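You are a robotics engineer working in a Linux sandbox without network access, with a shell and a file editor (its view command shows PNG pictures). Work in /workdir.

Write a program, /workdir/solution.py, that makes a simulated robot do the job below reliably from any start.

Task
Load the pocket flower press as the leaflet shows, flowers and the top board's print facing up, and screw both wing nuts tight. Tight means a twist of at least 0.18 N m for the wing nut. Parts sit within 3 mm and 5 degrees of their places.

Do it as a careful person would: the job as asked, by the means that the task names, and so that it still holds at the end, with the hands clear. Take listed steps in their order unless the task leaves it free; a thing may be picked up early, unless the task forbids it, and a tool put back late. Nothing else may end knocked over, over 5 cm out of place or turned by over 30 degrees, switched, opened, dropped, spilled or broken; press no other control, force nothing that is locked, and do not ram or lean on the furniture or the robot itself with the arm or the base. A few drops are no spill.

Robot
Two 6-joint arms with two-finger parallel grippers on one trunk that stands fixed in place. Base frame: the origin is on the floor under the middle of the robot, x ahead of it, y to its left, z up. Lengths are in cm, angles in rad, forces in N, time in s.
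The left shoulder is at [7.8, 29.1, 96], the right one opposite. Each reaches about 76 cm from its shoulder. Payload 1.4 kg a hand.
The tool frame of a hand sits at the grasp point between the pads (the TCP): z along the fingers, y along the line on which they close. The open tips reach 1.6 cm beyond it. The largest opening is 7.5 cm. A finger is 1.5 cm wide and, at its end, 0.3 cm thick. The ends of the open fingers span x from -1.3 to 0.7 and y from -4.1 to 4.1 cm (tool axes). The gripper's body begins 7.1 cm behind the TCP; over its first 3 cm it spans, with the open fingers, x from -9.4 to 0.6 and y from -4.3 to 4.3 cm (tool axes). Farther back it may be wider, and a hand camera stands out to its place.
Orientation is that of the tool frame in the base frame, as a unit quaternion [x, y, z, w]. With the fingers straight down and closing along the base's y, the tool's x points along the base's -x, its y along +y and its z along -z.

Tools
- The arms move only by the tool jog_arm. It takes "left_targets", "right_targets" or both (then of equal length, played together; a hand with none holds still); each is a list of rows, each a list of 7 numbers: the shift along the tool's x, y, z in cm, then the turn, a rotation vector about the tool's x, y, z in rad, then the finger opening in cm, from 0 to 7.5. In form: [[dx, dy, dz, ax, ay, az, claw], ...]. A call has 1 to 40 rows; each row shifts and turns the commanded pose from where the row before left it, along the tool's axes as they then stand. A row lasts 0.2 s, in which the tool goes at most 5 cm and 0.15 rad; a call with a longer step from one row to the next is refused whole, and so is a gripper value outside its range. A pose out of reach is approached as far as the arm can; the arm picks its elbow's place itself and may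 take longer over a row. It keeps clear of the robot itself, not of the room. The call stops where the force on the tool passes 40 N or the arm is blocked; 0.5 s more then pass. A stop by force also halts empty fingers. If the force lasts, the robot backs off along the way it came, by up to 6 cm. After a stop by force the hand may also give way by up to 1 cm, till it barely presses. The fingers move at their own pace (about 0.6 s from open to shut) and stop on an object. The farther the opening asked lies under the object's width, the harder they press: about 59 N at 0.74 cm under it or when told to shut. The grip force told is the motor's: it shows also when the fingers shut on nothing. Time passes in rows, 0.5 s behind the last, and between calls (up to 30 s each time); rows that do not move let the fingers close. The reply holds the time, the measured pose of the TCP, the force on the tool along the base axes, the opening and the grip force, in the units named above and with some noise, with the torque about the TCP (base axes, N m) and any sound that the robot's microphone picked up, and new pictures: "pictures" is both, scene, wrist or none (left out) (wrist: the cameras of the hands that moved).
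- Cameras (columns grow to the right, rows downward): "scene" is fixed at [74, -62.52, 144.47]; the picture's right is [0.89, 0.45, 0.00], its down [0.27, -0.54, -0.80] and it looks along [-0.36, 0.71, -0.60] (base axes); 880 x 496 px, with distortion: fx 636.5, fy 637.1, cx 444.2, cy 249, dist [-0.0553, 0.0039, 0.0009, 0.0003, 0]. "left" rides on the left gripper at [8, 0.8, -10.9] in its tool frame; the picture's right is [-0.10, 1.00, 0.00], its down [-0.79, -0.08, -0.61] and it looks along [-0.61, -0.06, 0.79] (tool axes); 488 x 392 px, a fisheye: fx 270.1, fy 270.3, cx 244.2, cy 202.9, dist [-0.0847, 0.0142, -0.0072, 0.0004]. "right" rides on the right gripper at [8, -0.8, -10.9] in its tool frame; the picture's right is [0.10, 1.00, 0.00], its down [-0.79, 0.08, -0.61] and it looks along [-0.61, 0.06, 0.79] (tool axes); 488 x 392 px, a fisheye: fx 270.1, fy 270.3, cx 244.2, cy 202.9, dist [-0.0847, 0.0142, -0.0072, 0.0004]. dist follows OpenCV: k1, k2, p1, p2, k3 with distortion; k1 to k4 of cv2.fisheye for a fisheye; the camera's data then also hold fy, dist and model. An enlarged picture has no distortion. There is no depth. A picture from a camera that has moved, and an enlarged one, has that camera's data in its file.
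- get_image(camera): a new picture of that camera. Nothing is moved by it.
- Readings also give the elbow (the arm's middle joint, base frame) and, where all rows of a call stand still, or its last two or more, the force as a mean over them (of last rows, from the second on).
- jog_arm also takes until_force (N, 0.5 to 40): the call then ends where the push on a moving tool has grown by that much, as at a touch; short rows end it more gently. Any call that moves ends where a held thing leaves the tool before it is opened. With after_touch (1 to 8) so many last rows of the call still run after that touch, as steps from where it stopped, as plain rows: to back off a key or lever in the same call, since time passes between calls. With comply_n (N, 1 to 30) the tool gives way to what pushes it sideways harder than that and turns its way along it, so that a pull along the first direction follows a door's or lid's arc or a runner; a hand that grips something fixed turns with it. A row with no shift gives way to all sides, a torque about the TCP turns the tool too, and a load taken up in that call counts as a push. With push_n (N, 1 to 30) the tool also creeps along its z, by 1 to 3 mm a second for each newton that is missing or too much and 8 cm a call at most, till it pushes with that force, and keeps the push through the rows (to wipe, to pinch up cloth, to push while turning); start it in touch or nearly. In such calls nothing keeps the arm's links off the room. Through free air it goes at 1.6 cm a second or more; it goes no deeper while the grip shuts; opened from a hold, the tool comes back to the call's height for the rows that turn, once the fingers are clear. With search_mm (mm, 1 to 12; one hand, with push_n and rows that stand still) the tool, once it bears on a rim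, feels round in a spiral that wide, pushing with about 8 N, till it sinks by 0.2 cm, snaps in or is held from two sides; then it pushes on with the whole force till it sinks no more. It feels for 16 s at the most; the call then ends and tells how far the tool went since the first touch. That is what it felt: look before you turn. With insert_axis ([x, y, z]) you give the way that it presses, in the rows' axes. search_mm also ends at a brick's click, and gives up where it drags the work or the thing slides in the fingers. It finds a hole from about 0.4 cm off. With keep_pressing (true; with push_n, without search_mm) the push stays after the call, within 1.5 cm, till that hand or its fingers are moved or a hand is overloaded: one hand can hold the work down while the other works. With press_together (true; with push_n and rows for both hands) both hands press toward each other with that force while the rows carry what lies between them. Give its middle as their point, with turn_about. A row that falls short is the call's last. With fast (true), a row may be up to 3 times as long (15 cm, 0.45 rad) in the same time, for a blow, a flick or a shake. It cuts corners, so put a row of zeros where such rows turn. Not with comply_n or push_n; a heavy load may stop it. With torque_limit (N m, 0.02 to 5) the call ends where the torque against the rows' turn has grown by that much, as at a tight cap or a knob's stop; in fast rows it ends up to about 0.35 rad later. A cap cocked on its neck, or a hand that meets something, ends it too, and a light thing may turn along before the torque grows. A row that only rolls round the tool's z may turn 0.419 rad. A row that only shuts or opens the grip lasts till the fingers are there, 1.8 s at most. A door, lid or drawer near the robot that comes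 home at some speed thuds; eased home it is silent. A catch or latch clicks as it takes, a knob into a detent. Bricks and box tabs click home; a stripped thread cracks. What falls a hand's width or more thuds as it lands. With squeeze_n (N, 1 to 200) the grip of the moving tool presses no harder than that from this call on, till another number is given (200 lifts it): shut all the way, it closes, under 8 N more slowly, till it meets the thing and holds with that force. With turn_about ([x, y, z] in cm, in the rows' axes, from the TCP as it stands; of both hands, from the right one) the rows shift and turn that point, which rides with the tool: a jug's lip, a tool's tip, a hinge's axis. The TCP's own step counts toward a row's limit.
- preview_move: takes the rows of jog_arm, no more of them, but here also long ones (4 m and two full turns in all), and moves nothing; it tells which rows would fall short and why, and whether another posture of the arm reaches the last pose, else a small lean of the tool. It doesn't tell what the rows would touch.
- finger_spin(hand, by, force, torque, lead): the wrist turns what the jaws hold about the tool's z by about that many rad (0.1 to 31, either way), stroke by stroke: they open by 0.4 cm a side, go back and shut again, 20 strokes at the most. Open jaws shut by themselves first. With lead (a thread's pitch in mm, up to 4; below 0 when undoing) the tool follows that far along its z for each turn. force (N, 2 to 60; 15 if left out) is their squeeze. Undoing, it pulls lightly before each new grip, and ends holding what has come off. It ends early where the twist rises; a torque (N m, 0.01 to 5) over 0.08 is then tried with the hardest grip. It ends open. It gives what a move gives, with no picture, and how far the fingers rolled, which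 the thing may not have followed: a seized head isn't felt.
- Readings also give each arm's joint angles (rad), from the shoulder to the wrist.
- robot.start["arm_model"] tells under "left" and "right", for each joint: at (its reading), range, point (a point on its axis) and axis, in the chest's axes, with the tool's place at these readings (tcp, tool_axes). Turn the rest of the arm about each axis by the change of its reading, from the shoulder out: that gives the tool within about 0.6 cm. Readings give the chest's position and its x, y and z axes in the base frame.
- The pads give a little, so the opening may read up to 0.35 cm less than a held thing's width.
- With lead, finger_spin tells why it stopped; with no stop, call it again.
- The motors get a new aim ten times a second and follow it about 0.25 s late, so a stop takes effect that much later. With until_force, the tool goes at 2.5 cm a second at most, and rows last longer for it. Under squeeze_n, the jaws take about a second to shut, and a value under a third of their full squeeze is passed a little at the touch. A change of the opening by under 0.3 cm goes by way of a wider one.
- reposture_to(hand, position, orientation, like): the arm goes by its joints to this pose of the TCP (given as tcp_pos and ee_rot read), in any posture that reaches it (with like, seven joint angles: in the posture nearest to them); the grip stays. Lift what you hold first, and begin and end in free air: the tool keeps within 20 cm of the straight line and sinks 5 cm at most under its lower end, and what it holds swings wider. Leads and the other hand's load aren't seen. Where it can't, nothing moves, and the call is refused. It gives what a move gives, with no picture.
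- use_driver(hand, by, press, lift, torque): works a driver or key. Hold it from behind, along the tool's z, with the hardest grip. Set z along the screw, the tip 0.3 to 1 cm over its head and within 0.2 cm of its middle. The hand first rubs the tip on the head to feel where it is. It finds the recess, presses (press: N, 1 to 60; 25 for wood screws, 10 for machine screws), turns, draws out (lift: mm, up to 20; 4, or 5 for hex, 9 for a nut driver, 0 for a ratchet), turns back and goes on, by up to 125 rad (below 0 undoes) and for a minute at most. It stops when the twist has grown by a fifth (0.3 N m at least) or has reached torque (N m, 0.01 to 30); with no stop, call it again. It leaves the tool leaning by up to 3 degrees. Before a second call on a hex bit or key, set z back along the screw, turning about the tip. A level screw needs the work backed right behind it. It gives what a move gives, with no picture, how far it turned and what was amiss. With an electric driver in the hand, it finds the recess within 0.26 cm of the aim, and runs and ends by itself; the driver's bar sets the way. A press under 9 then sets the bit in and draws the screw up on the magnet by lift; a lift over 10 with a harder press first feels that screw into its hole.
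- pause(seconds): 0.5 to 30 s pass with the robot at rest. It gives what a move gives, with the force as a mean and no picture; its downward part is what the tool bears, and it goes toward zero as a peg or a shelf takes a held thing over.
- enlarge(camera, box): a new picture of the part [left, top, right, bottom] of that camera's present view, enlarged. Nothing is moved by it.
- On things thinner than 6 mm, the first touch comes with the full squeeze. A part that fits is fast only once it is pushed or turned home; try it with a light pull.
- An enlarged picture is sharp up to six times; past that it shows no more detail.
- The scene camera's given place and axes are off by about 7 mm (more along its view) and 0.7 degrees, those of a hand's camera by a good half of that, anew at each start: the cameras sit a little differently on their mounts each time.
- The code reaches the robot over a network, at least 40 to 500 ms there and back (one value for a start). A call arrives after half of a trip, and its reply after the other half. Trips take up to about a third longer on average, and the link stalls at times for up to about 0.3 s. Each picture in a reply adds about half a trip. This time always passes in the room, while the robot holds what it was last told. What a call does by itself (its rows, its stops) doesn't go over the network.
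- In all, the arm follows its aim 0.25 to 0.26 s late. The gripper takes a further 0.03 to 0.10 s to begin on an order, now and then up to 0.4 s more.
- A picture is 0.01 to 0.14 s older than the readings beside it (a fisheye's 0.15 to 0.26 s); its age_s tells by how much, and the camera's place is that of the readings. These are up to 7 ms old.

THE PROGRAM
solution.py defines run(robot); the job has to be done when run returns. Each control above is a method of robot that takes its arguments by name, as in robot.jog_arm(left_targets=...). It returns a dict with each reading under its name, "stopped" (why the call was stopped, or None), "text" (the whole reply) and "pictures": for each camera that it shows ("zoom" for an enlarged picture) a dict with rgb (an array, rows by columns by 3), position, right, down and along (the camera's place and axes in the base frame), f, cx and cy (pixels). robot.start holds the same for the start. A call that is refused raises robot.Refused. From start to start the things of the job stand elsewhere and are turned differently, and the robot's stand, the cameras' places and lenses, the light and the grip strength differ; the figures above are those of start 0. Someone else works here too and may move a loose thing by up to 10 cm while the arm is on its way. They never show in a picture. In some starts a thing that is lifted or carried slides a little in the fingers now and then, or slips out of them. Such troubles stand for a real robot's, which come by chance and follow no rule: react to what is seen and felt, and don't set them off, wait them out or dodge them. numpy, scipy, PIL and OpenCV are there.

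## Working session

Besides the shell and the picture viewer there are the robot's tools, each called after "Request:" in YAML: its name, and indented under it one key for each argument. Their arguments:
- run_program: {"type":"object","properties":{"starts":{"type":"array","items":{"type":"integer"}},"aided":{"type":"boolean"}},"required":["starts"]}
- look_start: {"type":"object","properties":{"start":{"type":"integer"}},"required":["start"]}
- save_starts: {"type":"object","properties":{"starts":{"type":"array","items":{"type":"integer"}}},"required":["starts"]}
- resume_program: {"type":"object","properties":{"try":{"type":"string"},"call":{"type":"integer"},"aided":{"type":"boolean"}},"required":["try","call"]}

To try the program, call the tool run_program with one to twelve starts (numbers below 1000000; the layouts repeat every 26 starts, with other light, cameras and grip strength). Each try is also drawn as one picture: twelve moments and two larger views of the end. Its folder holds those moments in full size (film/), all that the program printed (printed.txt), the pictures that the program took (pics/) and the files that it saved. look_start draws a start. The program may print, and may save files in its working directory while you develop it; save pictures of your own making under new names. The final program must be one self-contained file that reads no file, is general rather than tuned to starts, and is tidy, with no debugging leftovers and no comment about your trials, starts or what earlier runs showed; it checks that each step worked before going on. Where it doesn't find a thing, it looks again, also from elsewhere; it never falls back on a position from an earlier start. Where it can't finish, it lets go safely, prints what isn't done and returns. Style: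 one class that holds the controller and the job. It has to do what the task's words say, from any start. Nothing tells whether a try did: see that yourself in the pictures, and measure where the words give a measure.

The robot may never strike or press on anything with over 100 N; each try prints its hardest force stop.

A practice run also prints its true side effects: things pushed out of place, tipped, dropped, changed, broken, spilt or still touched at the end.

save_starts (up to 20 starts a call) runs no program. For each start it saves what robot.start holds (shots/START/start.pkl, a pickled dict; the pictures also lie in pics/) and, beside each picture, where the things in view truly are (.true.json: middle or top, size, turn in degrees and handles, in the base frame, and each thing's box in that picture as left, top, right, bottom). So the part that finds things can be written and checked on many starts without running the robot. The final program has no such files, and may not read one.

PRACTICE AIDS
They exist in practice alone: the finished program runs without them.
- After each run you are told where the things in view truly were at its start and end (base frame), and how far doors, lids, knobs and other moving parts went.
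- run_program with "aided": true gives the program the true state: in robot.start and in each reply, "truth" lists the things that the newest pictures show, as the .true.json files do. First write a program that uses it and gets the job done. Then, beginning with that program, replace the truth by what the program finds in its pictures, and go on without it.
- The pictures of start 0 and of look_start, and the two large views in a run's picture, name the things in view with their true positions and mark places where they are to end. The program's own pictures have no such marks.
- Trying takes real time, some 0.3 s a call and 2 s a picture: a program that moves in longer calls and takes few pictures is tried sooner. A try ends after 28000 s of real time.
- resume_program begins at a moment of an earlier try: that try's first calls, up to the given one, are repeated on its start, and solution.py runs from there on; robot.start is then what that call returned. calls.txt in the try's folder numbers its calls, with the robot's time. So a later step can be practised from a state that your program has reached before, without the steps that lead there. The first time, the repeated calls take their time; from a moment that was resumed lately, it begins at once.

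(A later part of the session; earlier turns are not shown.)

View /workdir/dev/a.png

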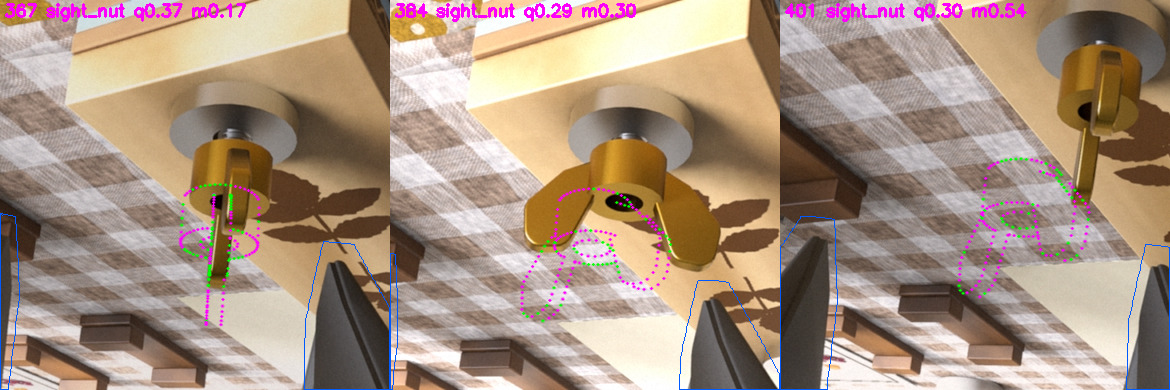

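View /workdir/dev/b.png

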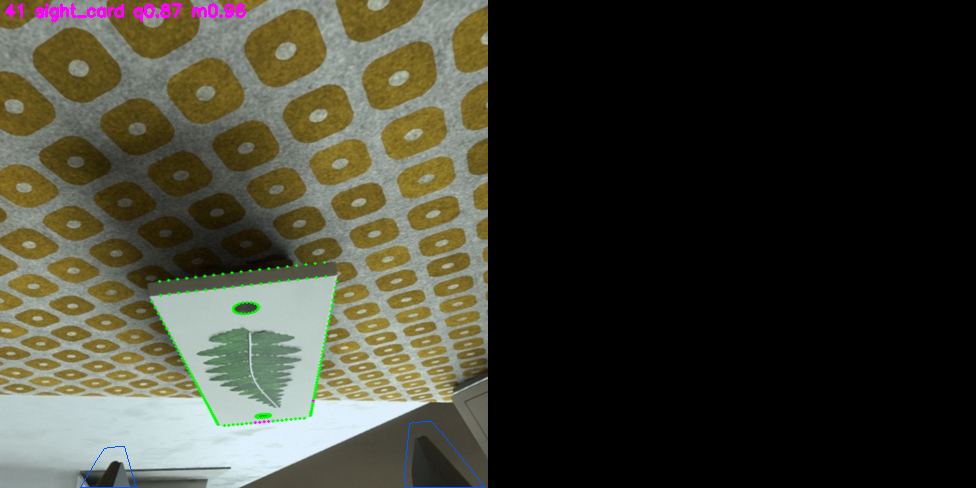

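```bash
cd /workdir; wc -l src/*.py dev/harness.py; cat src/g_core.py
```

```text
  130 src/a_geom.py
   66 src/b_cam.py
  174 src/c_fit.py
  110 src/d_shapes.py
  155 src/e_find.py
  432 src/g_core.py
  242 src/h_cards.py
  182 src/i_parts.py
  172 src/j_screw.py
   65 src/k_job.py
   82 dev/harness.py
 1810 total


FRICTION = np.array([4.5, 14.0, 10.0, 6.0, 8.0, 6.5]) / 1000    # rad by which each joint trails its command
PLAY = 0.0031                                                   # rad of slack between the first motor and the arm
OPEN = 7.5
CARRY = 86.0                                                    # tool height that clears everything on the table
CARD_SQUEEZE, PART_SQUEEZE, HOLD_SQUEEZE = 8.0, 30.0, 20.0
NUT_OPEN = 5.5
NUT_GRIP = {False: 0.25, True: 0.5}                             # pinch height over the hub's top: on the hub, on the wings
TIGHT = 0.45                                                    # N m as read, of which about 0.07 is the wrist's friction
PINCH = np.array([0.1, 0.0, 1.15])                              # where the pads hold a small part, in tool axes


class Unfinished(Exception):
    """A step of the job that could not be done."""


class Slipped(Exception):
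    """What a hand carried has left its fingers."""


class FlowerPress:
    """Drives both arms and loads the press."""

    def __init__(self, robot):
        self.robot = robot
        self.left, self.right = self.arms = [self.make_arm(robot.start, side) for side in ("left", "right")]
        self.seen, self.loose = [], []
        self.press = None
        self.top = np.eye(4)
        self.washers = set()
        self.wings = {}
        self.parts_near = self.polar(self.right, 0.33, 49, TABLE)

    @property
    def stack(self):
        return self.top[2, 3]

    # ---- arm state -------------------------------------------------------------------------------------------

    @staticmethod
    def make_arm(start, side):
        arm = arm_geometry(start["arm_model"][side], np.array(start["chest position"]))
        arm.side, arm.hub = side, arm.points[0] * [1, 1, 0]
        arm.read, arm.swivel, arm.aim = arm.at.copy(), arm.at[0], arm.at.copy()
        arm.opening = arm.width = min(start[side + "_width"], OPEN)
        arm.camera = make_view(start["pictures"][side])
        arm.given_mount = arm.mount = inverse(arm.tool) @ arm.camera.pose
        arm.offsets, arm.zoom, arm.calibrated, arm.held = np.zeros(6), 1.0, False, None
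        return arm

    @staticmethod
    def linked(arm):
        """The motors' readings, with the first joint where its slack has left it."""
        return np.r_[arm.swivel, arm.read[1:]]

    def tool(self, arm):
        """Where the tool truly is."""
        return forward(arm, self.linked(arm) + arm.offsets)

    @staticmethod
    def aimed(arm):
        return forward(arm, arm.aim + arm.offsets)

    @staticmethod
    def margin(arm, pose):
        """How far the joints stay from their limits at a true tool pose; negative if it is out of reach."""
        joints, margin = joints_for(arm, pose)
        return min(margin, joints_for(arm, forward(arm, joints - arm.offsets))[1])

    @staticmethod
    def note_joints(arm, joints):
        arm.read = joints
        arm.swivel = np.clip(arm.swivel, joints[0] - PLAY, joints[0] + PLAY)

    def note_readings(self, reply):
        weights = np.r_[[80.0] * 3, [800.0] * 3]
        for arm in self.arms:
            joints = np.array(reply[arm.side + "_joint angles"])[JOINTS]
            pose, jacobian = forward(arm, joints, True)
            told = frame(reply[arm.side + "_tcp_pos"], Rotation.from_quat(reply[arm.side + "_ee_rot"]).as_matrix())
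            rows = jacobian * weights[:, None]
            finer = np.linalg.solve(rows.T @ rows + np.eye(6) * 1700 ** 2, rows.T @ (difference(told, pose) * weights))
            self.note_joints(arm, joints + finer)
            arm.width, arm.twist = reply[arm.side + "_width"], reply[arm.side + "_torque"][2]

    # ---- motion ----------------------------------------------------------------------------------------------

    def jog(self, arm, aims, openings=None, **options):
        """Send joint aims (as the motors read them), one a row. Returns False if the robot stopped early."""
        openings = np.clip(np.broadcast_to(arm.opening if openings is None else openings, len(aims)), 0, OPEN)
        plan, start = [], arm.aim
        for aim, opening in zip(aims, openings):
            step = step_between(forward(arm, start), forward(arm, aim))
            parts = int(max(np.linalg.norm(step[:3]) / 4.7, np.linalg.norm(step[3:]) / 0.14)) + 1
            plan += [(start + (aim - start) * (k + 1) / parts, float(opening)) for k in range(parts)]
            start = aim
        for first in range(0, len(plan), 40):
            rows = []
            for aim, opening in plan[first:first + 40]:
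                rows.append([*step_between(forward(arm, arm.aim), forward(arm, aim)).tolist(), opening])
                arm.swivel = np.clip(arm.swivel, aim[0] - PLAY - FRICTION[0], aim[0] + PLAY + FRICTION[0])
                arm.aim, arm.opening = aim, opening
            reply = self.robot.jog_arm(**{arm.side + "_targets": rows}, **options)
            self.note_readings(reply)
            stopped = reply["stopped"] or "out of reach" in reply["text"]
            if stopped:
                arm.aim = arm.read.copy()
            if arm.held and arm.opening == 0 and (arm.width < arm.held.width - 0.6 or "left the tool" in reply["text"]):
                raise Slipped()
            if stopped:
                return False
        return True

    @staticmethod
    def led(start, path):
        """Aims that lead each joint along a path by its friction."""
        aims, lead = [], np.zeros(6)
        for before, joints in zip([start] + path, path):
            lead = np.clip(lead + (joints - before) / 0.004, -1, 1)
            aims.append(joints + lead * FRICTION)
        return aims

    def follow(self, arm, path, openings=None):
        """Take the joints along a path and ease off at the end."""
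        aims = self.led(arm.read, path)
        if np.ndim(openings):
            openings = [*openings, openings[-1], openings[-1]]
        return self.jog(arm, aims + [aims[-1], path[-1]], openings)

    @staticmethod
    def trim(arm):
        """At rest in free air the command lies within friction of the readings; draw the record of it that way."""
        arm.aim = arm.aim - 0.6 * np.clip(arm.aim - arm.read, -2 * FRICTION, 2 * FRICTION)
        return True

    @staticmethod
    def line_to(arm, start, goal, pace=1.0):
        """Joint aims that take the tool along a straight line, starting and ending gently."""
        end = joints_for(arm, goal)[0] - arm.offsets
        first, last = forward(arm, start), forward(arm, end)
        way = difference(last, first)
        size = max(np.linalg.norm(way[:3]) / 2.5, np.linalg.norm(way[3:]) / 0.08, np.abs(end - start).max() / 0.085)
        shares = np.linspace(0, 1, int(np.ceil(size / pace + 0.5)) + 1)[1:]
        aims = []
        for share in shares ** 2 * (3 - 2 * shares):
            rough = start + (end - start) * share
            joints, margin = joints_for(arm, frame(first[:3, 3] + way[:3] * share, forward(arm, rough)[:3, :3]))
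            aims.append(joints if margin > 0 else rough)
        return aims

    def move(self, arm, *goals, opening=None, pace=1.0):
        """Go through true tool poses in straight lines."""
        path = [arm.read]
        for goal in goals:
            path += self.line_to(arm, path[-1], goal, pace)
        return self.follow(arm, path[1:], opening)

    def jacobian_at(self, arm, point):
        """The true tool pose, and how the joints shift a point of the tool and turn it."""
        pose, jacobian = forward(arm, self.linked(arm) + arm.offsets, True)
        jacobian[:3] += np.cross(jacobian[3:].T, apply(pose, point) - pose[:3, 3]).T
        return pose, jacobian

    def feel_down(self, arm, point, depth, radius, twist=0.0, rows=26):
        """Sink while the wrist circles a point of the tool, so that a hole there finds the bolt under it."""
        pose, jacobian = self.jacobian_at(arm, point)
        sink = joints_for(arm, shifted(pose, -UP * depth))[0] - joints_for(arm, pose)[0]
        wrist, path = np.linalg.inv(jacobian[[0, 1, 5]][:, 3:]), []
        for row in range(1, rows + 1):
            size, angle = min(row / (0.6 * rows), 1.0, (rows - row) / 2), row * 1.1
            sway = wrist @ [radius * np.cos(angle), radius * np.sin(angle), twist * np.sin(0.62 * angle)]
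            path.append(arm.read + sink * min(1.25 * row / rows, 1.0) + np.r_[0, 0, 0, sway * size])
        self.follow(arm, path)

    def settle(self, arm, goal, point=(0, 0, 0), tolerance=(0.05, 0.15, 0.02, 0.005), tries=10):
        """Nudge the joints until a point of the tool is at its goal.

        `tolerance` is sideways and upward (cm), then of tilt and heading (rad). The wrist takes the small errors.
        """
        scale = np.array(tolerance)[[0, 0, 1, 2, 2, 3]]
        effort, drift, point = np.ones(6), np.zeros(6), frame(point)
        for _ in range(tries):
            pose, jacobian = self.jacobian_at(arm, point[:3, 3])
            error = difference(goal @ point, pose @ point) / scale
            if np.abs(error).max() < 1:
                return True
            weights = np.where(np.abs(error) < 0.7, [2, 2, 0.3, 0.3, 0.3, 1], [2, 2, 1, 1, 1, 1])
            rows = jacobian / scale[:, None] * weights[:, None]
            change = np.linalg.solve(rows.T @ rows + np.diag([60, 20, 20, 10, 10, 10]) ** 2, rows.T @ (error * weights))
            active = np.abs(change) > [0.004, 0.003, 0.004, 0.0008, 0.0008, 0.002]
            rows = rows * active
            change = np.linalg.solve(rows.T @ rows + np.eye(6) * 25, rows.T @ (error * weights))
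            before, end = arm.read, arm.read + change
            if active[0]:
                end[0] = arm.swivel + change[0] + PLAY * np.sign(change[0])
            push = end + np.sign(change) * FRICTION * effort * active
            if not self.jog(arm, [push - drift, push - drift, end - drift]):
                return False
            drift[1:4] += np.where(np.abs(arm.read - end) > 0.007, 0.8 * (arm.read - end), 0.0)[1:4]
            done = (arm.read - before)[active] / (end - before)[active]
            effort[active] *= np.where(done < 0.4, 1.3, np.where(done > 1.6, 0.7, 1.0))
        return False

    def grip(self, arm, opening, squeeze=None):
        options = {} if squeeze is None else {"squeeze_n": squeeze}
        self.jog(arm, [arm.aim] * 3, opening, **options)

    @staticmethod
    def bearing(arm, point):
        """Direction and distance of a point from the arm's upright axis."""
        way = np.asarray(point)[:2] - arm.hub[:2]
        return np.arctan2(way[1], way[0]), np.hypot(*way)

    @staticmethod
    def polar(arm, bearing, distance, height):
        return arm.hub + [distance * np.cos(bearing), distance * np.sin(bearing), height]

    def leaning(self, arm, position, heading, pitch=0.0, roll=0.0):
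        """The most upright hand pose at a position that the arm reaches, or None."""
        for lean in np.arange(pitch, np.radians(56), 0.04):
            pose = hand_pose(position, heading, lean, roll)
            if self.margin(arm, pose) > 0.08:
                return pose
        return None

    def within_reach(self, arm, pose):
        """The pose, drawn toward the arm's axis as far as needed to reach it."""
        inward = unit((arm.hub - pose[:3, 3]) * [1, 1, 0])
        for step in np.arange(0, 25, 0.5):
            if self.margin(arm, shifted(pose, inward * step)) > 0.03:
                return shifted(pose, inward * step)
        return pose

    def travel(self, arm, goal, opening=None):
        """Go to a pose over the things on the table; a wide swing is made with the arm drawn in."""
        def raised(pose):
            return self.within_reach(arm, shifted(pose, UP * max(0.0, CARRY - pose[2, 3])))

        start = self.aimed(arm)
        if np.linalg.norm((goal - start)[:2, 3]) < 2.0:
            return self.move(arm, goal, opening=opening)
        (first, near), (last, far) = self.bearing(arm, start[:3, 3]), self.bearing(arm, goal[:3, 3])
        stops = [raised(start)] if start[2, 3] < CARRY - 0.5 else []
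        if abs(last - first) > 0.35:
            halfway = forward(arm, (arm.aim + joints_for(arm, goal)[0]) / 2)
            distance = max(min(near, far) - 16 * min(abs(last - first), 0.7), 27.0)
            stops.append(self.within_reach(arm, frame(self.polar(arm, (first + last) / 2, distance, max(CARRY + 1, halfway[2, 3])), halfway[:3, :3])))
        stops += [raised(goal), goal] if goal[2, 3] < CARRY - 0.5 else [goal]
        return self.move(arm, *stops, opening=opening) and self.trim(arm)

    def park(self, arm):
        bearing = 0.3 if arm is self.left else -0.7
        self.travel(arm, hand_pose(self.polar(arm, bearing, 25, 96), bearing))

    # ---- seeing ----------------------------------------------------------------------------------------------

    def posed(self, arm, view):
        """Give a hand's picture the place and focal length that the calibration now tells."""
        view.tool = forward(arm, view.joints + arm.offsets)
        view.pose, view.focal = view.tool @ arm.mount, view.given_focal * arm.zoom
        return view

    def look(self, arm, points=None, mask_load=True):
        """A picture from the hand's camera, enlarged round the points, with the hand and its load masked."""
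        area = None
        if points is not None:
            camera = Record(**{**vars(arm.camera), "pose": self.tool(arm) @ arm.mount})
            pixels = np.clip(project(camera, points), 0, camera.size)
            middle, half = (pixels.min(0) + pixels.max(0)) / 2, max(np.ptp(pixels, axis=0).max() / 2, 42)
            area = [*np.maximum(middle - half, 0).tolist(), *np.minimum(middle + half, camera.size).tolist()]
        reply = self.robot.enlarge(camera=arm.side, box=area) if area else self.robot.get_image(camera=arm.side)
        view = make_view(reply["pictures"]["zoom" if area else arm.side])
        self.note_joints(arm, joints_for(arm, view.pose @ inverse(arm.given_mount))[0])
        view.joints, view.given_focal, view.opening = self.linked(arm), view.focal, arm.width
        self.posed(arm, view)
        for body in hand_bodies(arm.width, 0.12 if arm.calibrated else 0.3):
            cover(view, apply(view.tool, body))
        if arm.held and mask_load:
            self.mask_load(arm, view)
        return view

    @staticmethod
    def mask_load(arm, view):
        for body in arm.held.bodies:
            cover(view, apply(view.tool @ arm.held.pose, body))

    def fit(self, view, shape, guess, spread, reaches):
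        return fit_shape([view], shape, guess, spread, reaches)

    def fit_fingers(self, arm, view):
        bare = Record(**{**vars(view), "pose": np.eye(4), "hidden": None})
        return self.fit(bare, lambda eye: finger_shape(view.opening), inverse(arm.mount), [0.5] * 3 + [0.001] * 3, (16, 5, 3))

    def plates_in(self, view, middle, radius, rough=False):
        """Every plate of the kit that a picture shows round a point."""
        spread = [0.6, 0.4, 0.6, 0.06, 0.06, 0.05] if rough else [0.5, 0.4, 0.5, 0.015, 0.015, 0.04]
        middle = np.r_[middle[:2], TABLE + 2.1]
        candidates = find_plates(view, middle, radius, LENGTH, WIDTH, slack=0.3 if rough else 0.2, count=9)
        found = (identify(view, candidate.pose, spread) for candidate in candidates if candidate.score > 0.22)
        return [plate for plate in found if plate]

    def remember(self, plates):
        for plate in sorted(plates, key=lambda plate: -plate.merit):
            if all(np.linalg.norm((plate.pose - other.pose)[:2, 3]) > 4.0 for other in self.seen):
                self.seen.append(plate)

    def lookout(self, arm, bearing, pitch=0.3):
        """A wide picture of the table from above, with the arm drawn in."""
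        self.travel(arm, hand_pose(self.polar(arm, bearing, 33, 98), bearing, pitch))
        return self.look(arm)

    # ---- calibration -----------------------------------------------------------------------------------------

    def adjust(self, arm, fingers, sightings, target, spread):
        """Solve for joint offsets, camera mount, focal length and the target's level pose from matched edges."""
        def equations(fit, noise):
            weights = np.sqrt(fit.near * fit.outline[:, 10]) / noise
            basis, triangle = np.linalg.qr(fit.slopes * weights[:, None])
            return triangle, basis.T @ (fit.miss * weights)

        def residuals(x):
            mount, place = nudged(arm.given_mount, x[6:12]), target @ level([x[13], x[14], 0], x[15])
            parts = [x / prior]
            for (triangle, miss), fit in finger_terms:
                parts.append(triangle @ np.r_[step_between(fit.pose, inverse(mount)), x[12] - np.log(fit.zoom)] - miss)
            for (triangle, miss), whiten, view, fit in sight_terms:
                seen = inverse(forward(arm, view.joints + x[:6]) @ mount) @ place
                parts.append(whiten @ (triangle @ np.r_[step_between(fit.relative, seen), x[12] - np.log(fit.zoom)] - miss))
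            return np.concatenate(parts)

        prior = np.r_[[0.03] * 5, 0.06, 0.4, 0.4, 0.6, [0.007] * 3, 0.015, spread]
        finger_terms, sight_terms = [(equations(fit, 1.0), fit) for fit in fingers], []
        for view, fit in sightings:
            triangle, miss = equations(fit, 1.5)
            pose, jacobian = forward(arm, view.joints + arm.offsets, True)
            jacobian[:3] += np.cross(jacobian[3:].T, fit.pose[:3, 3] - pose[:3, 3]).T
            wobble = triangle[:, :6] @ np.kron(np.eye(2), fit.pose[:3, :3].T) @ jacobian * 0.001
            whiten = np.linalg.inv(np.linalg.cholesky(np.eye(7) + wobble @ wobble.T))
            sight_terms.append(((triangle, miss), whiten, view, fit))
        start = np.r_[arm.offsets, step_between(arm.given_mount, arm.mount), np.log(arm.zoom), 0, 0, 0]
        result = least_squares(residuals, start, x_scale=prior, loss="soft_l1", f_scale=2.0, max_nfev=15)
        x = result.x
        arm.offsets, arm.mount, arm.zoom = x[:6], nudged(arm.given_mount, x[6:12]), np.exp(x[12])
        misfit = np.sqrt(np.mean(result.fun[16 + 7 * len(fingers):].reshape(-1, 7) ** 2, 1))
        return target @ level([x[13], x[14], 0], x[15]), misfit

    def viewpoint(self, arm, target, swing, pitch, roll, distance, sight=(-0.33, 0, 1)):
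        """A hand pose from which the target shows along `sight` (tool axes), or None if the arm can't get there."""
        heading = self.bearing(arm, target)[0] + swing
        for lean in np.arange(pitch, 0.7, 0.05):
            pose = hand_pose((0, 0, 0), heading, lean, roll)
            pose[:3, 3] = target - apply(pose, np.array([8.0, 0, -11]) + distance * unit(np.array(sight)))
            pose[2, 3] = max(pose[2, 3], CARRY)
            if self.margin(arm, pose) > 0.1:
                return pose
        return None

    def press_outline(self, eye):
        return press_shape(eye, self.top, washers=self.washers)

    def sight_press(self, view, guess, spread, rough):
        """Fit the press near a guess; a rough guess is first improved by looking for its rectangle."""
        guesses = [guess]
        if rough:
            plates = find_plates(view, guess[:3, 3] + UP * self.stack, 15, LENGTH, WIDTH, 0.15, 0.35, 2)
            guesses = [level(plate.pose[:3, 3] - UP * self.stack, yaw_of(guess) + wrap(yaw_of(plate.pose) - yaw_of(guess), np.pi))
                       for plate in plates] + guesses
        fits = [self.fit(view, self.press_outline, guess, spread, (24, 10, 4) if rough else (14, 6, 4)) for guess in guesses]
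        fit = max(fits, key=lambda fit: fit.quality + marks_seen(fit))
        return fit if fit.quality > 0.45 and fit.quality + marks_seen(fit) > 1.05 else None

    def calibrate(self, arm):
        """Find the arm's joint offsets and its camera's true mount and lens from views of the press and the fingers."""
        def stamped(view, fit):
            fit.zoom, fit.relative = arm.zoom, inverse(view.pose) @ fit.pose
            return fit

        known = any(other.calibrated for other in self.arms)
        target = level(np.r_[self.press[:2, 3], TABLE + BASE_TOP], yaw_of(self.press))
        spread = [0.2, 0.2, 0.02] if known else [3.0, 3.0, 0.2]
        place, sightings, fingers = target, [], []
        for swing, pitch, roll, distance in ((0, 0.1, 0, 27), (0, 0.5, 0, 30), (-0.9, 0.2, 0.2, 24), (-0.4, 0.1, -0.25, 23),
                                             (0.1, 0.25, 0.25, 22), (0.7, 0.15, -0.1, 25), (0.3, 0.3, 0.1, 26), (0, 0, 0, 22)):
            mirror = 1 if arm is self.left else -1
            pose = self.viewpoint(arm, place[:3, 3], swing * mirror, pitch, roll * mirror, distance)
            if pose is None:
                continue
            self.travel(arm, pose, OPEN)
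            if not fingers:
                view = self.look(arm, apply(self.tool(arm), box((0.7,), (-6.5, 6.5), (2, -5))))
                fingers = [stamped(view, fit) for fit in [self.fit_fingers(arm, view)] if fit.quality > 0.6]
            rough = len(sightings) < 3
            margin = 4.0 if not sightings else 1.5
            view = self.look(arm, apply(place, box((-8 - margin, 8 + margin), (-3 - margin, 3 + margin), (0, 3))))
            fit = self.sight_press(view, place, [0.6] * 3 + [0.05] * 3 if rough else [0.4] * 3 + [0.02] * 3, rough)
            if fit:
                sightings.append((view, stamped(view, fit)))
                place, misfit = self.adjust(arm, fingers, sightings, target, spread)
        for _ in range(2):
            views = [self.posed(arm, view) for view, _ in sightings]
            fits = [self.sight_press(view, place, [0.1] * 3 + [0.003] * 3, False) for view in views]
            sightings = [(view, stamped(view, fit)) for view, fit in zip(views, fits) if fit]
            if len(sightings) < 5 or not fingers:
                return False
            place, misfit = self.adjust(arm, fingers, sightings, target, spread)
        self.press, arm.calibrated, arm.misfit = place, np.sum(misfit < 2.5) >= 5, misfit
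        return arm.calibrated

    def calibrate_right(self):
        for _ in range(3):
            self.park(self.left)
            done = self.calibrate(self.right)
            self.park(self.right)
            if done:
                return
            self.locate_press(self.left)
        raise Unfinished("the right hand's camera could not be set by the press")

    def survey(self):
        """Find the press, calibrate both arms on it and note where the plates lie."""
        arm, views = self.left, []
        self.park(self.right)
        for bearing in (-0.55, -0.8, -0.25, 0.1):
            views.append(self.lookout(arm, bearing))
            plates = self.plates_in(views[-1], self.polar(arm, bearing, 45, 0), 34, rough=True)
            for press in sorted((plate for plate in plates if plate.kind == "press"), key=lambda plate: -plate.merit):
                self.press = press.pose
                if self.calibrate(arm):
                    self.remember(self.plates_in(self.posed(arm, views[-1]), self.polar(arm, bearing, 48, 0), 38))
                    return self.calibrate_right()
        raise Unfinished("the base of the press was not found")
```

```bash
cd /workdir; cat src/j_screw.py src/k_job.py; cat dev/harness.py dev/e20.py dev/build.sh
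```

```text
    # ---- screwing --------------------------------------------------------------------------------------------

    def arc_path(self, arm, start, axis, angle, step):
        """Joint angles that turn a tool pose about the upright through a point."""
        shares = np.linspace(0, 1, int(abs(angle) / step) + 3)[1:]
        return [joints_for(arm, level(axis, angle * share) @ frame(-axis) @ start)[0] - arm.offsets for share in shares]

    def own_end(self, arm):
        """The end of the press that this arm works at while the other one holds."""
        near_left = min((-1, 1), key=lambda end: self.bearing(self.left, self.bolt_tip(end))[1])
        return near_left if arm is self.left else -near_left

    def plan_swing(self, arm, end):
        """The pitch for work at a nut, and the headings between which the hand may swing clear of the other hand."""
        spot = self.bolt_tip(end) + UP * 0.7
        bearing, inward = self.bearing(arm, spot)[0], yaw_of(self.press) + (end > 0) * np.pi
        headings, best = bearing + np.radians(np.arange(-75, 76, 5)), None
        for pitch in np.radians(range(21 if arm is self.right else 30, 46, 3)):
            free = [heading for heading in headings
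                    if abs(wrap(heading - inward)) < 2.25 and self.margin(arm, self.pinching(spot, heading, pitch)) > 0.25]
            merit = min(free[-1] - free[0], 1.9) - 0.5 * pitch if free else -np.inf
            if free and (best is None or merit > best.merit):
                best = Record(merit=merit, pitch=pitch, low=free[0], high=free[-1])
        if best is None:
            raise Unfinished("a bolt lies out of reach")
        return best

    def sight_nut(self, arm, guess):
        """The pose of the nut that sits on a bolt about at `guess`, however it is turned, and its gap to the washer."""
        view = self.look(arm, apply(guess, drum(3.0, -1.4, 1.2)))
        spread = [0.4, 0.4, 0.3, 0.015, 0.015, 0.2]
        fit = self.fit(view, nut_shape, guess, spread, (60, 12, 4))
        if fit.quality < 0.65:
            fits = [self.fit(view, nut_shape, guess @ level((0, 0, 0), yaw), spread, (80, 16, 4)) for yaw in np.arange(8) * np.pi / 8]
            fit = max(fits + [fit], key=lambda fit: fit.quality)
        if fit.quality < 0.55:
            return None, None
        nut = level(fit.pose[:3, 3], yaw_of(fit.pose))
        for body in PARTS["nut"].bodies:
            cover(view, apply(nut, body))
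        washer = self.fit(view, lambda eye: drum_edges(eye, WASHER_RADIUS, WASHER), shifted(nut, -UP * (HUB + 0.15)),
                          [0.03, 0.03, 0.3, 0.005, 0.005, 0.01], (40, 10, 4))
        return nut, (nut[2, 3] - HUB - washer.pose[2, 3] if washer.quality > 0.5 else None)

    def reach_nut(self, arm, end, swing):
        """Bring the open hand over the nut at one end. Returns the nut's pose, or None if none shows there."""
        nut = level(self.bolt_tip(end) + UP * 0.45, self.wings.get(end, 0.0))
        for share in (0.5, 0.8, 0.2):
            self.travel(arm, self.pinching(nut[:3, 3] + UP * 3.6, swing.low + share * (swing.high - swing.low), swing.pitch), NUT_OPEN)
            seen = self.sight_nut(arm, nut)[0]
            if seen is not None:
                return seen
        return None

    def ring_nut(self, arm, nut, heading, pitch):
        """Swing the open fingers round the nut to a heading and look at it again. Returns its pose and gap."""
        def around(heading, lift=0.0):
            return self.pinching(nut[:3, 3] + UP * (NUT_GRIP[self.by_tips(nut, heading)] + lift), heading, pitch)

        present = heading + wrap(self.heading(arm) - heading)
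        above = max(apply(self.tool(arm), PINCH)[2] - nut[2, 3], 0.5)
        start = self.pinching(nut[:3, 3] + UP * above, present, pitch)
        path = self.arc_path(arm, start, nut[:3, 3], heading - present, 0.12)
        self.follow(arm, path + self.line_to(arm, path[-1], around(heading, 0.1), 0.6), NUT_OPEN)
        self.trim(arm)
        for _ in range(3):
            nut, gap = self.sight_nut(arm, nut)
            if nut is None:
                break
            heading += wrap(yaw_of(nut) - heading, np.pi / 2)
            far = np.abs(difference(around(heading), self.tool(arm)) / [0.8, 0.8, 0.8, 0.1, 0.1, 0.3]).max() > 1
            self.settle(arm, around(heading), PINCH, (0.12, 0.12, 0.025, 0.05), 5)
            if not far:
                break
        return nut, gap

    @staticmethod
    def by_tips(nut, heading):
        """Whether fingers at this heading close on the tips of the wings rather than on the hub."""
        return bool(abs(wrap(heading - yaw_of(nut), np.pi)) > np.pi / 4)

    def holds_nut(self, arm, nut):
        width = 3.25 if self.by_tips(nut, self.heading(arm)) else 1.25
        return abs(arm.width - width) < 0.2

    def hold_press(self, arm):
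        """Keep the press from turning: the left hand takes the top board by its sides, the right hand its tight nut."""
        end = self.own_end(arm)
        for _ in range(3):
            self.locate_press(arm)
            if arm is self.left:
                press = self.facing(arm, self.press)
                grip = press @ self.holding(np.array([-5.6, 0, self.stack - 0.3]), 0.62, 0.45)
                self.travel(arm, shifted(grip, UP * 5), OPEN)
                self.move(arm, grip, pace=0.5)
                self.settle(arm, grip, tolerance=(0.12, 0.12, 0.02, 0.015), tries=5)
                self.grip(arm, 0.0, HOLD_SQUEEZE)
                if abs(arm.width - WIDTH) < 0.3:
                    return
            else:
                swing = self.plan_swing(arm, end)
                nut = self.reach_nut(arm, end, swing)
                if nut is not None:
                    heading = swing.low + (yaw_of(nut) - swing.low) % (np.pi / 2)
                    nut = self.ring_nut(arm, nut, heading, max(swing.pitch, 0.55))[0]
                if nut is not None:
                    self.grip(arm, 0.0, HOLD_SQUEEZE)
                    if self.holds_nut(arm, nut):
                        return
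            self.let_go(arm)
        raise Unfinished("the press could not be held")

    def turn_gripped(self, arm, nut, angle):
        """Turn the gripped nut clockwise by up to `angle`. Returns the twist it bore, if that was enough to be tight."""
        start, axis, slack = self.tool(arm), nut[:3, 3], arm.read - self.linked(arm)
        first = self.heading(arm)
        path = [joints + slack for joints in self.arc_path(arm, start, axis, -angle, 0.05)]
        aims = self.led(arm.read, path)
        if self.jog(arm, aims + aims[-1:], torque_limit=0.22) and arm.twist < 0.25:
            return None
        twists, turned = [], wrap(first - self.heading(arm))
        while len(twists) < 40 and arm.width > 1.0:
            turned += 0.025 if max(twists[-1:], default=0) < 0.2 else 0.008
            joints = self.arc_path(arm, start, axis, -turned, np.inf)[-1] + slack
            if turned > angle + 0.3 or not self.jog(arm, self.led(path[0], [joints]) * 4):
                break
            twists.append(arm.twist)
            if len(twists) > 1 and np.mean(twists[-2:]) > TIGHT:
                return np.mean(twists[-2:])
        return None

    def screw(self, arm):
        """Run the nut at this arm's end down by quarter turns until it is tight on its washer."""
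        end = self.own_end(arm)
        swing = self.plan_swing(arm, end)
        nut = None
        for _ in range(45):
            nut = self.reach_nut(arm, end, swing) if nut is None else nut
            if nut is None:
                break
            heading = swing.high + 0.1 - (swing.high + 0.1 - yaw_of(nut)) % (np.pi / 2)
            nut, gap = self.ring_nut(arm, nut, heading, swing.pitch)
            if nut is None:
                self.let_go(arm, NUT_OPEN)
                continue
            self.grip(arm, 0.0, 200)
            first, twist = self.heading(arm), None
            if self.holds_nut(arm, nut):
                twist = self.turn_gripped(arm, nut, np.clip(wrap(first - swing.low), 0.6, np.pi / 2))
            self.jog(arm, [arm.read] * 3)
            self.grip(arm, NUT_OPEN)
            nut = level(nut[:3, 3], yaw_of(nut) + wrap(self.heading(arm) - first))
            self.wings[end] = yaw_of(nut)
            self.note_press(shifted(self.press, nut[:3, 3] - self.bolt_tip(end)))
            if twist and (gap is None or gap < 0.15):
                self.let_go(arm, NUT_OPEN)
                return True
        self.let_go(arm, NUT_OPEN)
        return False

    def tighten(self, arm):
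        """Screw the nut at this arm's end tight while the other hand holds the press."""
        holder = self.right if arm is self.left else self.left
        self.park(arm)
        self.hold_press(holder)
        tight = self.screw(arm)
        self.park(arm)
        self.let_go(holder, OPEN if holder is self.left else NUT_OPEN)
        self.park(holder)
        if not tight:
            raise Unfinished("a wing nut could not be screwed tight")

    # ---- the job ---------------------------------------------------------------------------------------------

    def steps(self):
        """The leaflet's steps in their order, each with its name."""
        def part(kind, arm):
            return lambda: self.put_on(kind, self.own_end(arm))

        return [("finding the press", self.survey),
                *((f"laying the {kind}", lambda kind=kind: self.lay(kind)) for kind in LAYERS),
                ("placing the press within both hands' reach", self.draw_near),
                ("the first washer", part("washer", self.right)),
                ("the second washer", part("washer", self.left)),
                ("the first wing nut", part("nut", self.right)),
                ("screwing the first wing nut", lambda: self.tighten(self.right)),
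                ("the second wing nut", part("nut", self.left)),
                ("screwing the second wing nut", lambda: self.tighten(self.left)),
                ("trying the first wing nut again", lambda: self.tighten(self.right)),
                ("sliding the press back to its place", self.slide_back)]

    def slide_press(self, shift):
        """Slide the press over the table with the left hand."""
        arm = self.left
        self.hold_press(arm)
        self.move(arm, shifted(self.tool(arm), shift), pace=0.25)
        self.press = shifted(self.press, shift)
        self.let_go(arm)
        self.locate_press(arm)

    def draw_near(self):
        """Slide the press toward the right arm if that could not work at its bolts."""
        self.home = self.press[:3, 3]
        excess = max(self.bearing(self.right, self.bolt_tip(end))[1] for end in (-1, 1)) - 56.5
        if excess > 1.0:
            self.slide_press(unit((self.right.hub - self.home) * [1, 1, 0]) * excess)
        self.park(self.left)
        self.locate_press(self.right)
        self.drawn = excess > 1.0

    def slide_back(self):
        if self.drawn and np.linalg.norm(self.home - self.press[:3, 3]) > 3.5:
            self.slide_press(self.home - self.press[:3, 3])

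    def withdraw(self):
        """Put down whatever is held and take both hands away."""
        for arm in self.arms:
            if arm.held:
                try:
                    self.put_back(arm)
                except Slipped:
                    pass
            if self.tool(arm)[2, 3] < CARRY - 0.5 or arm.held:
                self.let_go(arm)
        for arm in self.arms:
            self.park(arm)

    def run(self):
        steps = self.steps()
        try:
            while steps:
                steps[0][1]()
                steps.pop(0)
        except (Unfinished, self.robot.Refused) as reason:
            print(f"Stopped: {reason}. Not done: {', '.join(name for name, _ in steps)}.")
        self.withdraw()


# ================= development harness =================
import pickle, copy, traceback, os
np.set_printoptions(precision=2, suppress=True, linewidth=220)
D = np.radians
LOG = open('log.txt', 'w')
class Rec:
    def __init__(s, robot): s.r = robot; s.start = robot.start; s.Refused = robot.Refused; s.log = []; s.n = 0; s.truth = robot.start.get('truth'); s.last = robot.start
    def __getattr__(s, name):
        def f(**k):
            r = getattr(s.r, name)(**k); s.n += 1
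            s.log.append(dict({a: b for a, b in r.items() if a != 'pictures'}, call=(name, k), n=s.n))
            if 'clock' in r: s.last = r
            if r.get('truth'): s.truth = r['truth']
            ex = [l for l in r['text'].split('\n') if l and not l.startswith(('left', 'right_', 'right j', 'chest', 'clock', 'truth')) and 'times; it has' not in l and l != 'taken']
            if ex: print('   >>', s.n, name, ex, file=LOG)
            return r
        return f
def P(T): return '(%.2f %.2f %.2f | %.1f %.1f %.1f)' % (*T[:3, 3], *np.degrees([np.arcsin(T[2, 1]), -np.arcsin(T[2, 0]), yaw_of(T)]))
def F(d, k=range(6)): return '[' + ' '.join('%.1f' % (d[i] * (10 if i < 3 else 57.3)) for i in k) + ']'
class Dev(FlowerPress):
    def __init__(s, robot, *saved):
        s.robot = Rec(robot)
        s.restore(*saved) if saved else FlowerPress.__init__(s, s.robot)
        s.dev = Record(fits=[], points={}, settles=[], t0=time.process_time())
    def say(s, *a): print(s.robot.n, *a, flush=True, file=LOG)
    def fit(s, view, shape, guess, spread, reaches):
        f = FlowerPress.fit(s, view, shape, guess, spread, reaches)
        s.dev.fits.append(Record(n=s.robot.n, who='/'.join(x.name for x in traceback.extract_stack(limit=3)[:2]), view=Record(**{**vars(view), 'image': None, 'hidden': None if view.hidden is None else view.hidden.astype(np.uint8)}), guess=guess, spread=spread, reaches=reaches, fit=f))
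        return f
    def settle(s, arm, goal, point=(0, 0, 0), *a, **k):
        n = s.robot.n; e0 = difference(goal @ frame(point), s.tool(arm) @ frame(point))
        r = FlowerPress.settle(s, arm, goal, point, *a, **k); e = difference(goal @ frame(point), s.tool(arm) @ frame(point))
        s.dev.settles.append((n, s.robot.n - n, r, e0, e)); return r
    def checkpoint(s, name):
        s.dev.points[name] = (s.robot.n, copy.deepcopy({k: v for k, v in vars(s).items() if k not in ('robot', 'dev')})); s.say('CP', name)
    def restore(s, run, name):
        n, state = pickle.load(open(f'/workdir/runs/{run}/log.pkl', 'rb'))['points'][name]; vars(s).update(state); s.robot.n = n
    def true(s, name): return [t for t in s.robot.truth or [] if t['name'] == name]
    def save(s):
        print('cpu %.0f calls %d clock %.0f' % (time.process_time() - s.dev.t0, s.robot.n, s.robot.last['clock']))
        pickle.dump(dict(log=s.robot.log, fits=s.dev.fits, points=s.dev.points, settles=s.dev.settles), open('log.pkl', 'wb'))

def tru(s,name,near): return min(s.true(name) or [dict(centre=[0,0,0],yaw=0,tilt=0,foot_top_z=[0,0])],key=lambda t:np.linalg.norm(np.array(t['centre'])-near))
NOTES=[]
def short(x):
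    if isinstance(x,np.ndarray) and x.shape==(4,4): return P(x)
    if isinstance(x,Record): return getattr(x,'side','rec')
    if isinstance(x,(float,np.floating)): return '%.2f'%x
    if isinstance(x,(tuple,list)): return '('+' '.join(map(short,x))+')'
    return str(x)
def traced(name,more=None,bad=None):
    inner=getattr(FlowerPress,name)
    def f(s,*a,**k):
        n=s.robot.n; k0=len(s.dev.fits)
        try: r=inner(s,*a,**k)
        except Slipped:
            s.say(name,'SLIPPED',short(a[0]),P(s.tool(a[0])),a[0].width); NOTES.append('slip:%s:%s@%d'%(name,a[0].held.kind,s.robot.n)); raise
        s.say('%s<%d'%(name,n),*[short(x) for x in a if isinstance(x,(str,int,Record))],'->',short(r),'q',*['%.2f'%x.fit.quality for x in s.dev.fits[k0:][-3:]],more(s,r,*a) if more else '')
        if bad and bad(r): NOTES.append('%s@%d'%(name,s.robot.n))
        return r
    setattr(Dev,name,f)
no=lambda r: r is None or r is False or r is np.False_
traced('calibrate',lambda s,r,arm: '%s %s %s'%(P(s.press),np.degrees(arm.offsets),getattr(arm,'misfit','')),no)
traced('search'); traced('sight_card',None,no); traced('take_card',lambda s,r,arm,k: arm.width,no)
traced('see_card',lambda s,r,arm,*a: P(arm.held.pose),no); traced('lower_card',lambda s,r,*a: [F(h,[0,1,2]) for h in getattr(s,'holes',[])]); traced('thread_card',None,no)
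traced('locate_press',lambda s,r,arm: P(s.press)); traced('layer_is_on',lambda s,r,*a: s.top_fit[2],no)
traced('search_parts',lambda s,r,*a: [(p.kind,p.pose[:3,3],round(float(p.merit),2)) for p in s.loose])
traced('sight_part',None,no); traced('take_part',lambda s,r,arm,*a: '%s p%d'%(arm.width,np.degrees(np.arcsin(-s.tool(arm)[2,0]))),no)
traced('see_part_at_bolt',lambda s,r,arm,*a: r is not None and F((apply(s.tool(arm)@arm.held.pose,(0,0,-PARTS[arm.held.kind].height))-r)@turn(UP*s.heading(arm)),range(3)),no)
traced('thread_part',None,no); traced('part_is_on',None,no); traced('sight_nut',None,lambda r: r[0] is None); traced('hold_press',lambda s,r,arm: arm.width)
traced('turn_gripped',lambda s,r,arm,nut,a: 'w%.2f of %d to h%d T%.2f'%(arm.width,np.degrees(a),np.degrees(s.heading(arm)),arm.twist)); traced('screw',None,no); traced('slide_press')
def go(s,first,last=99):
    try:
        for i,(name,step) in enumerate(s.steps()):
            if first<=i<last: s.checkpoint('s%d'%i); step()
        s.checkpoint('end'); print('DONE',end=' ')
    except Unfinished as e: print('UNFINISHED',name,e,s.robot.n,end=' ')
    except Exception: print(traceback.format_exc()[-700:])
    try: s.withdraw()
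    finally: print(*NOTES[:14],end=' '); s.save()
def run(robot):
    s=Dev(robot); go(s,0)
#!/bin/sh
cd /workdir; cat src/[a-y]_*.py dev/harness.py dev/$1.py > solution.py; python -m py_compile solution.py
```

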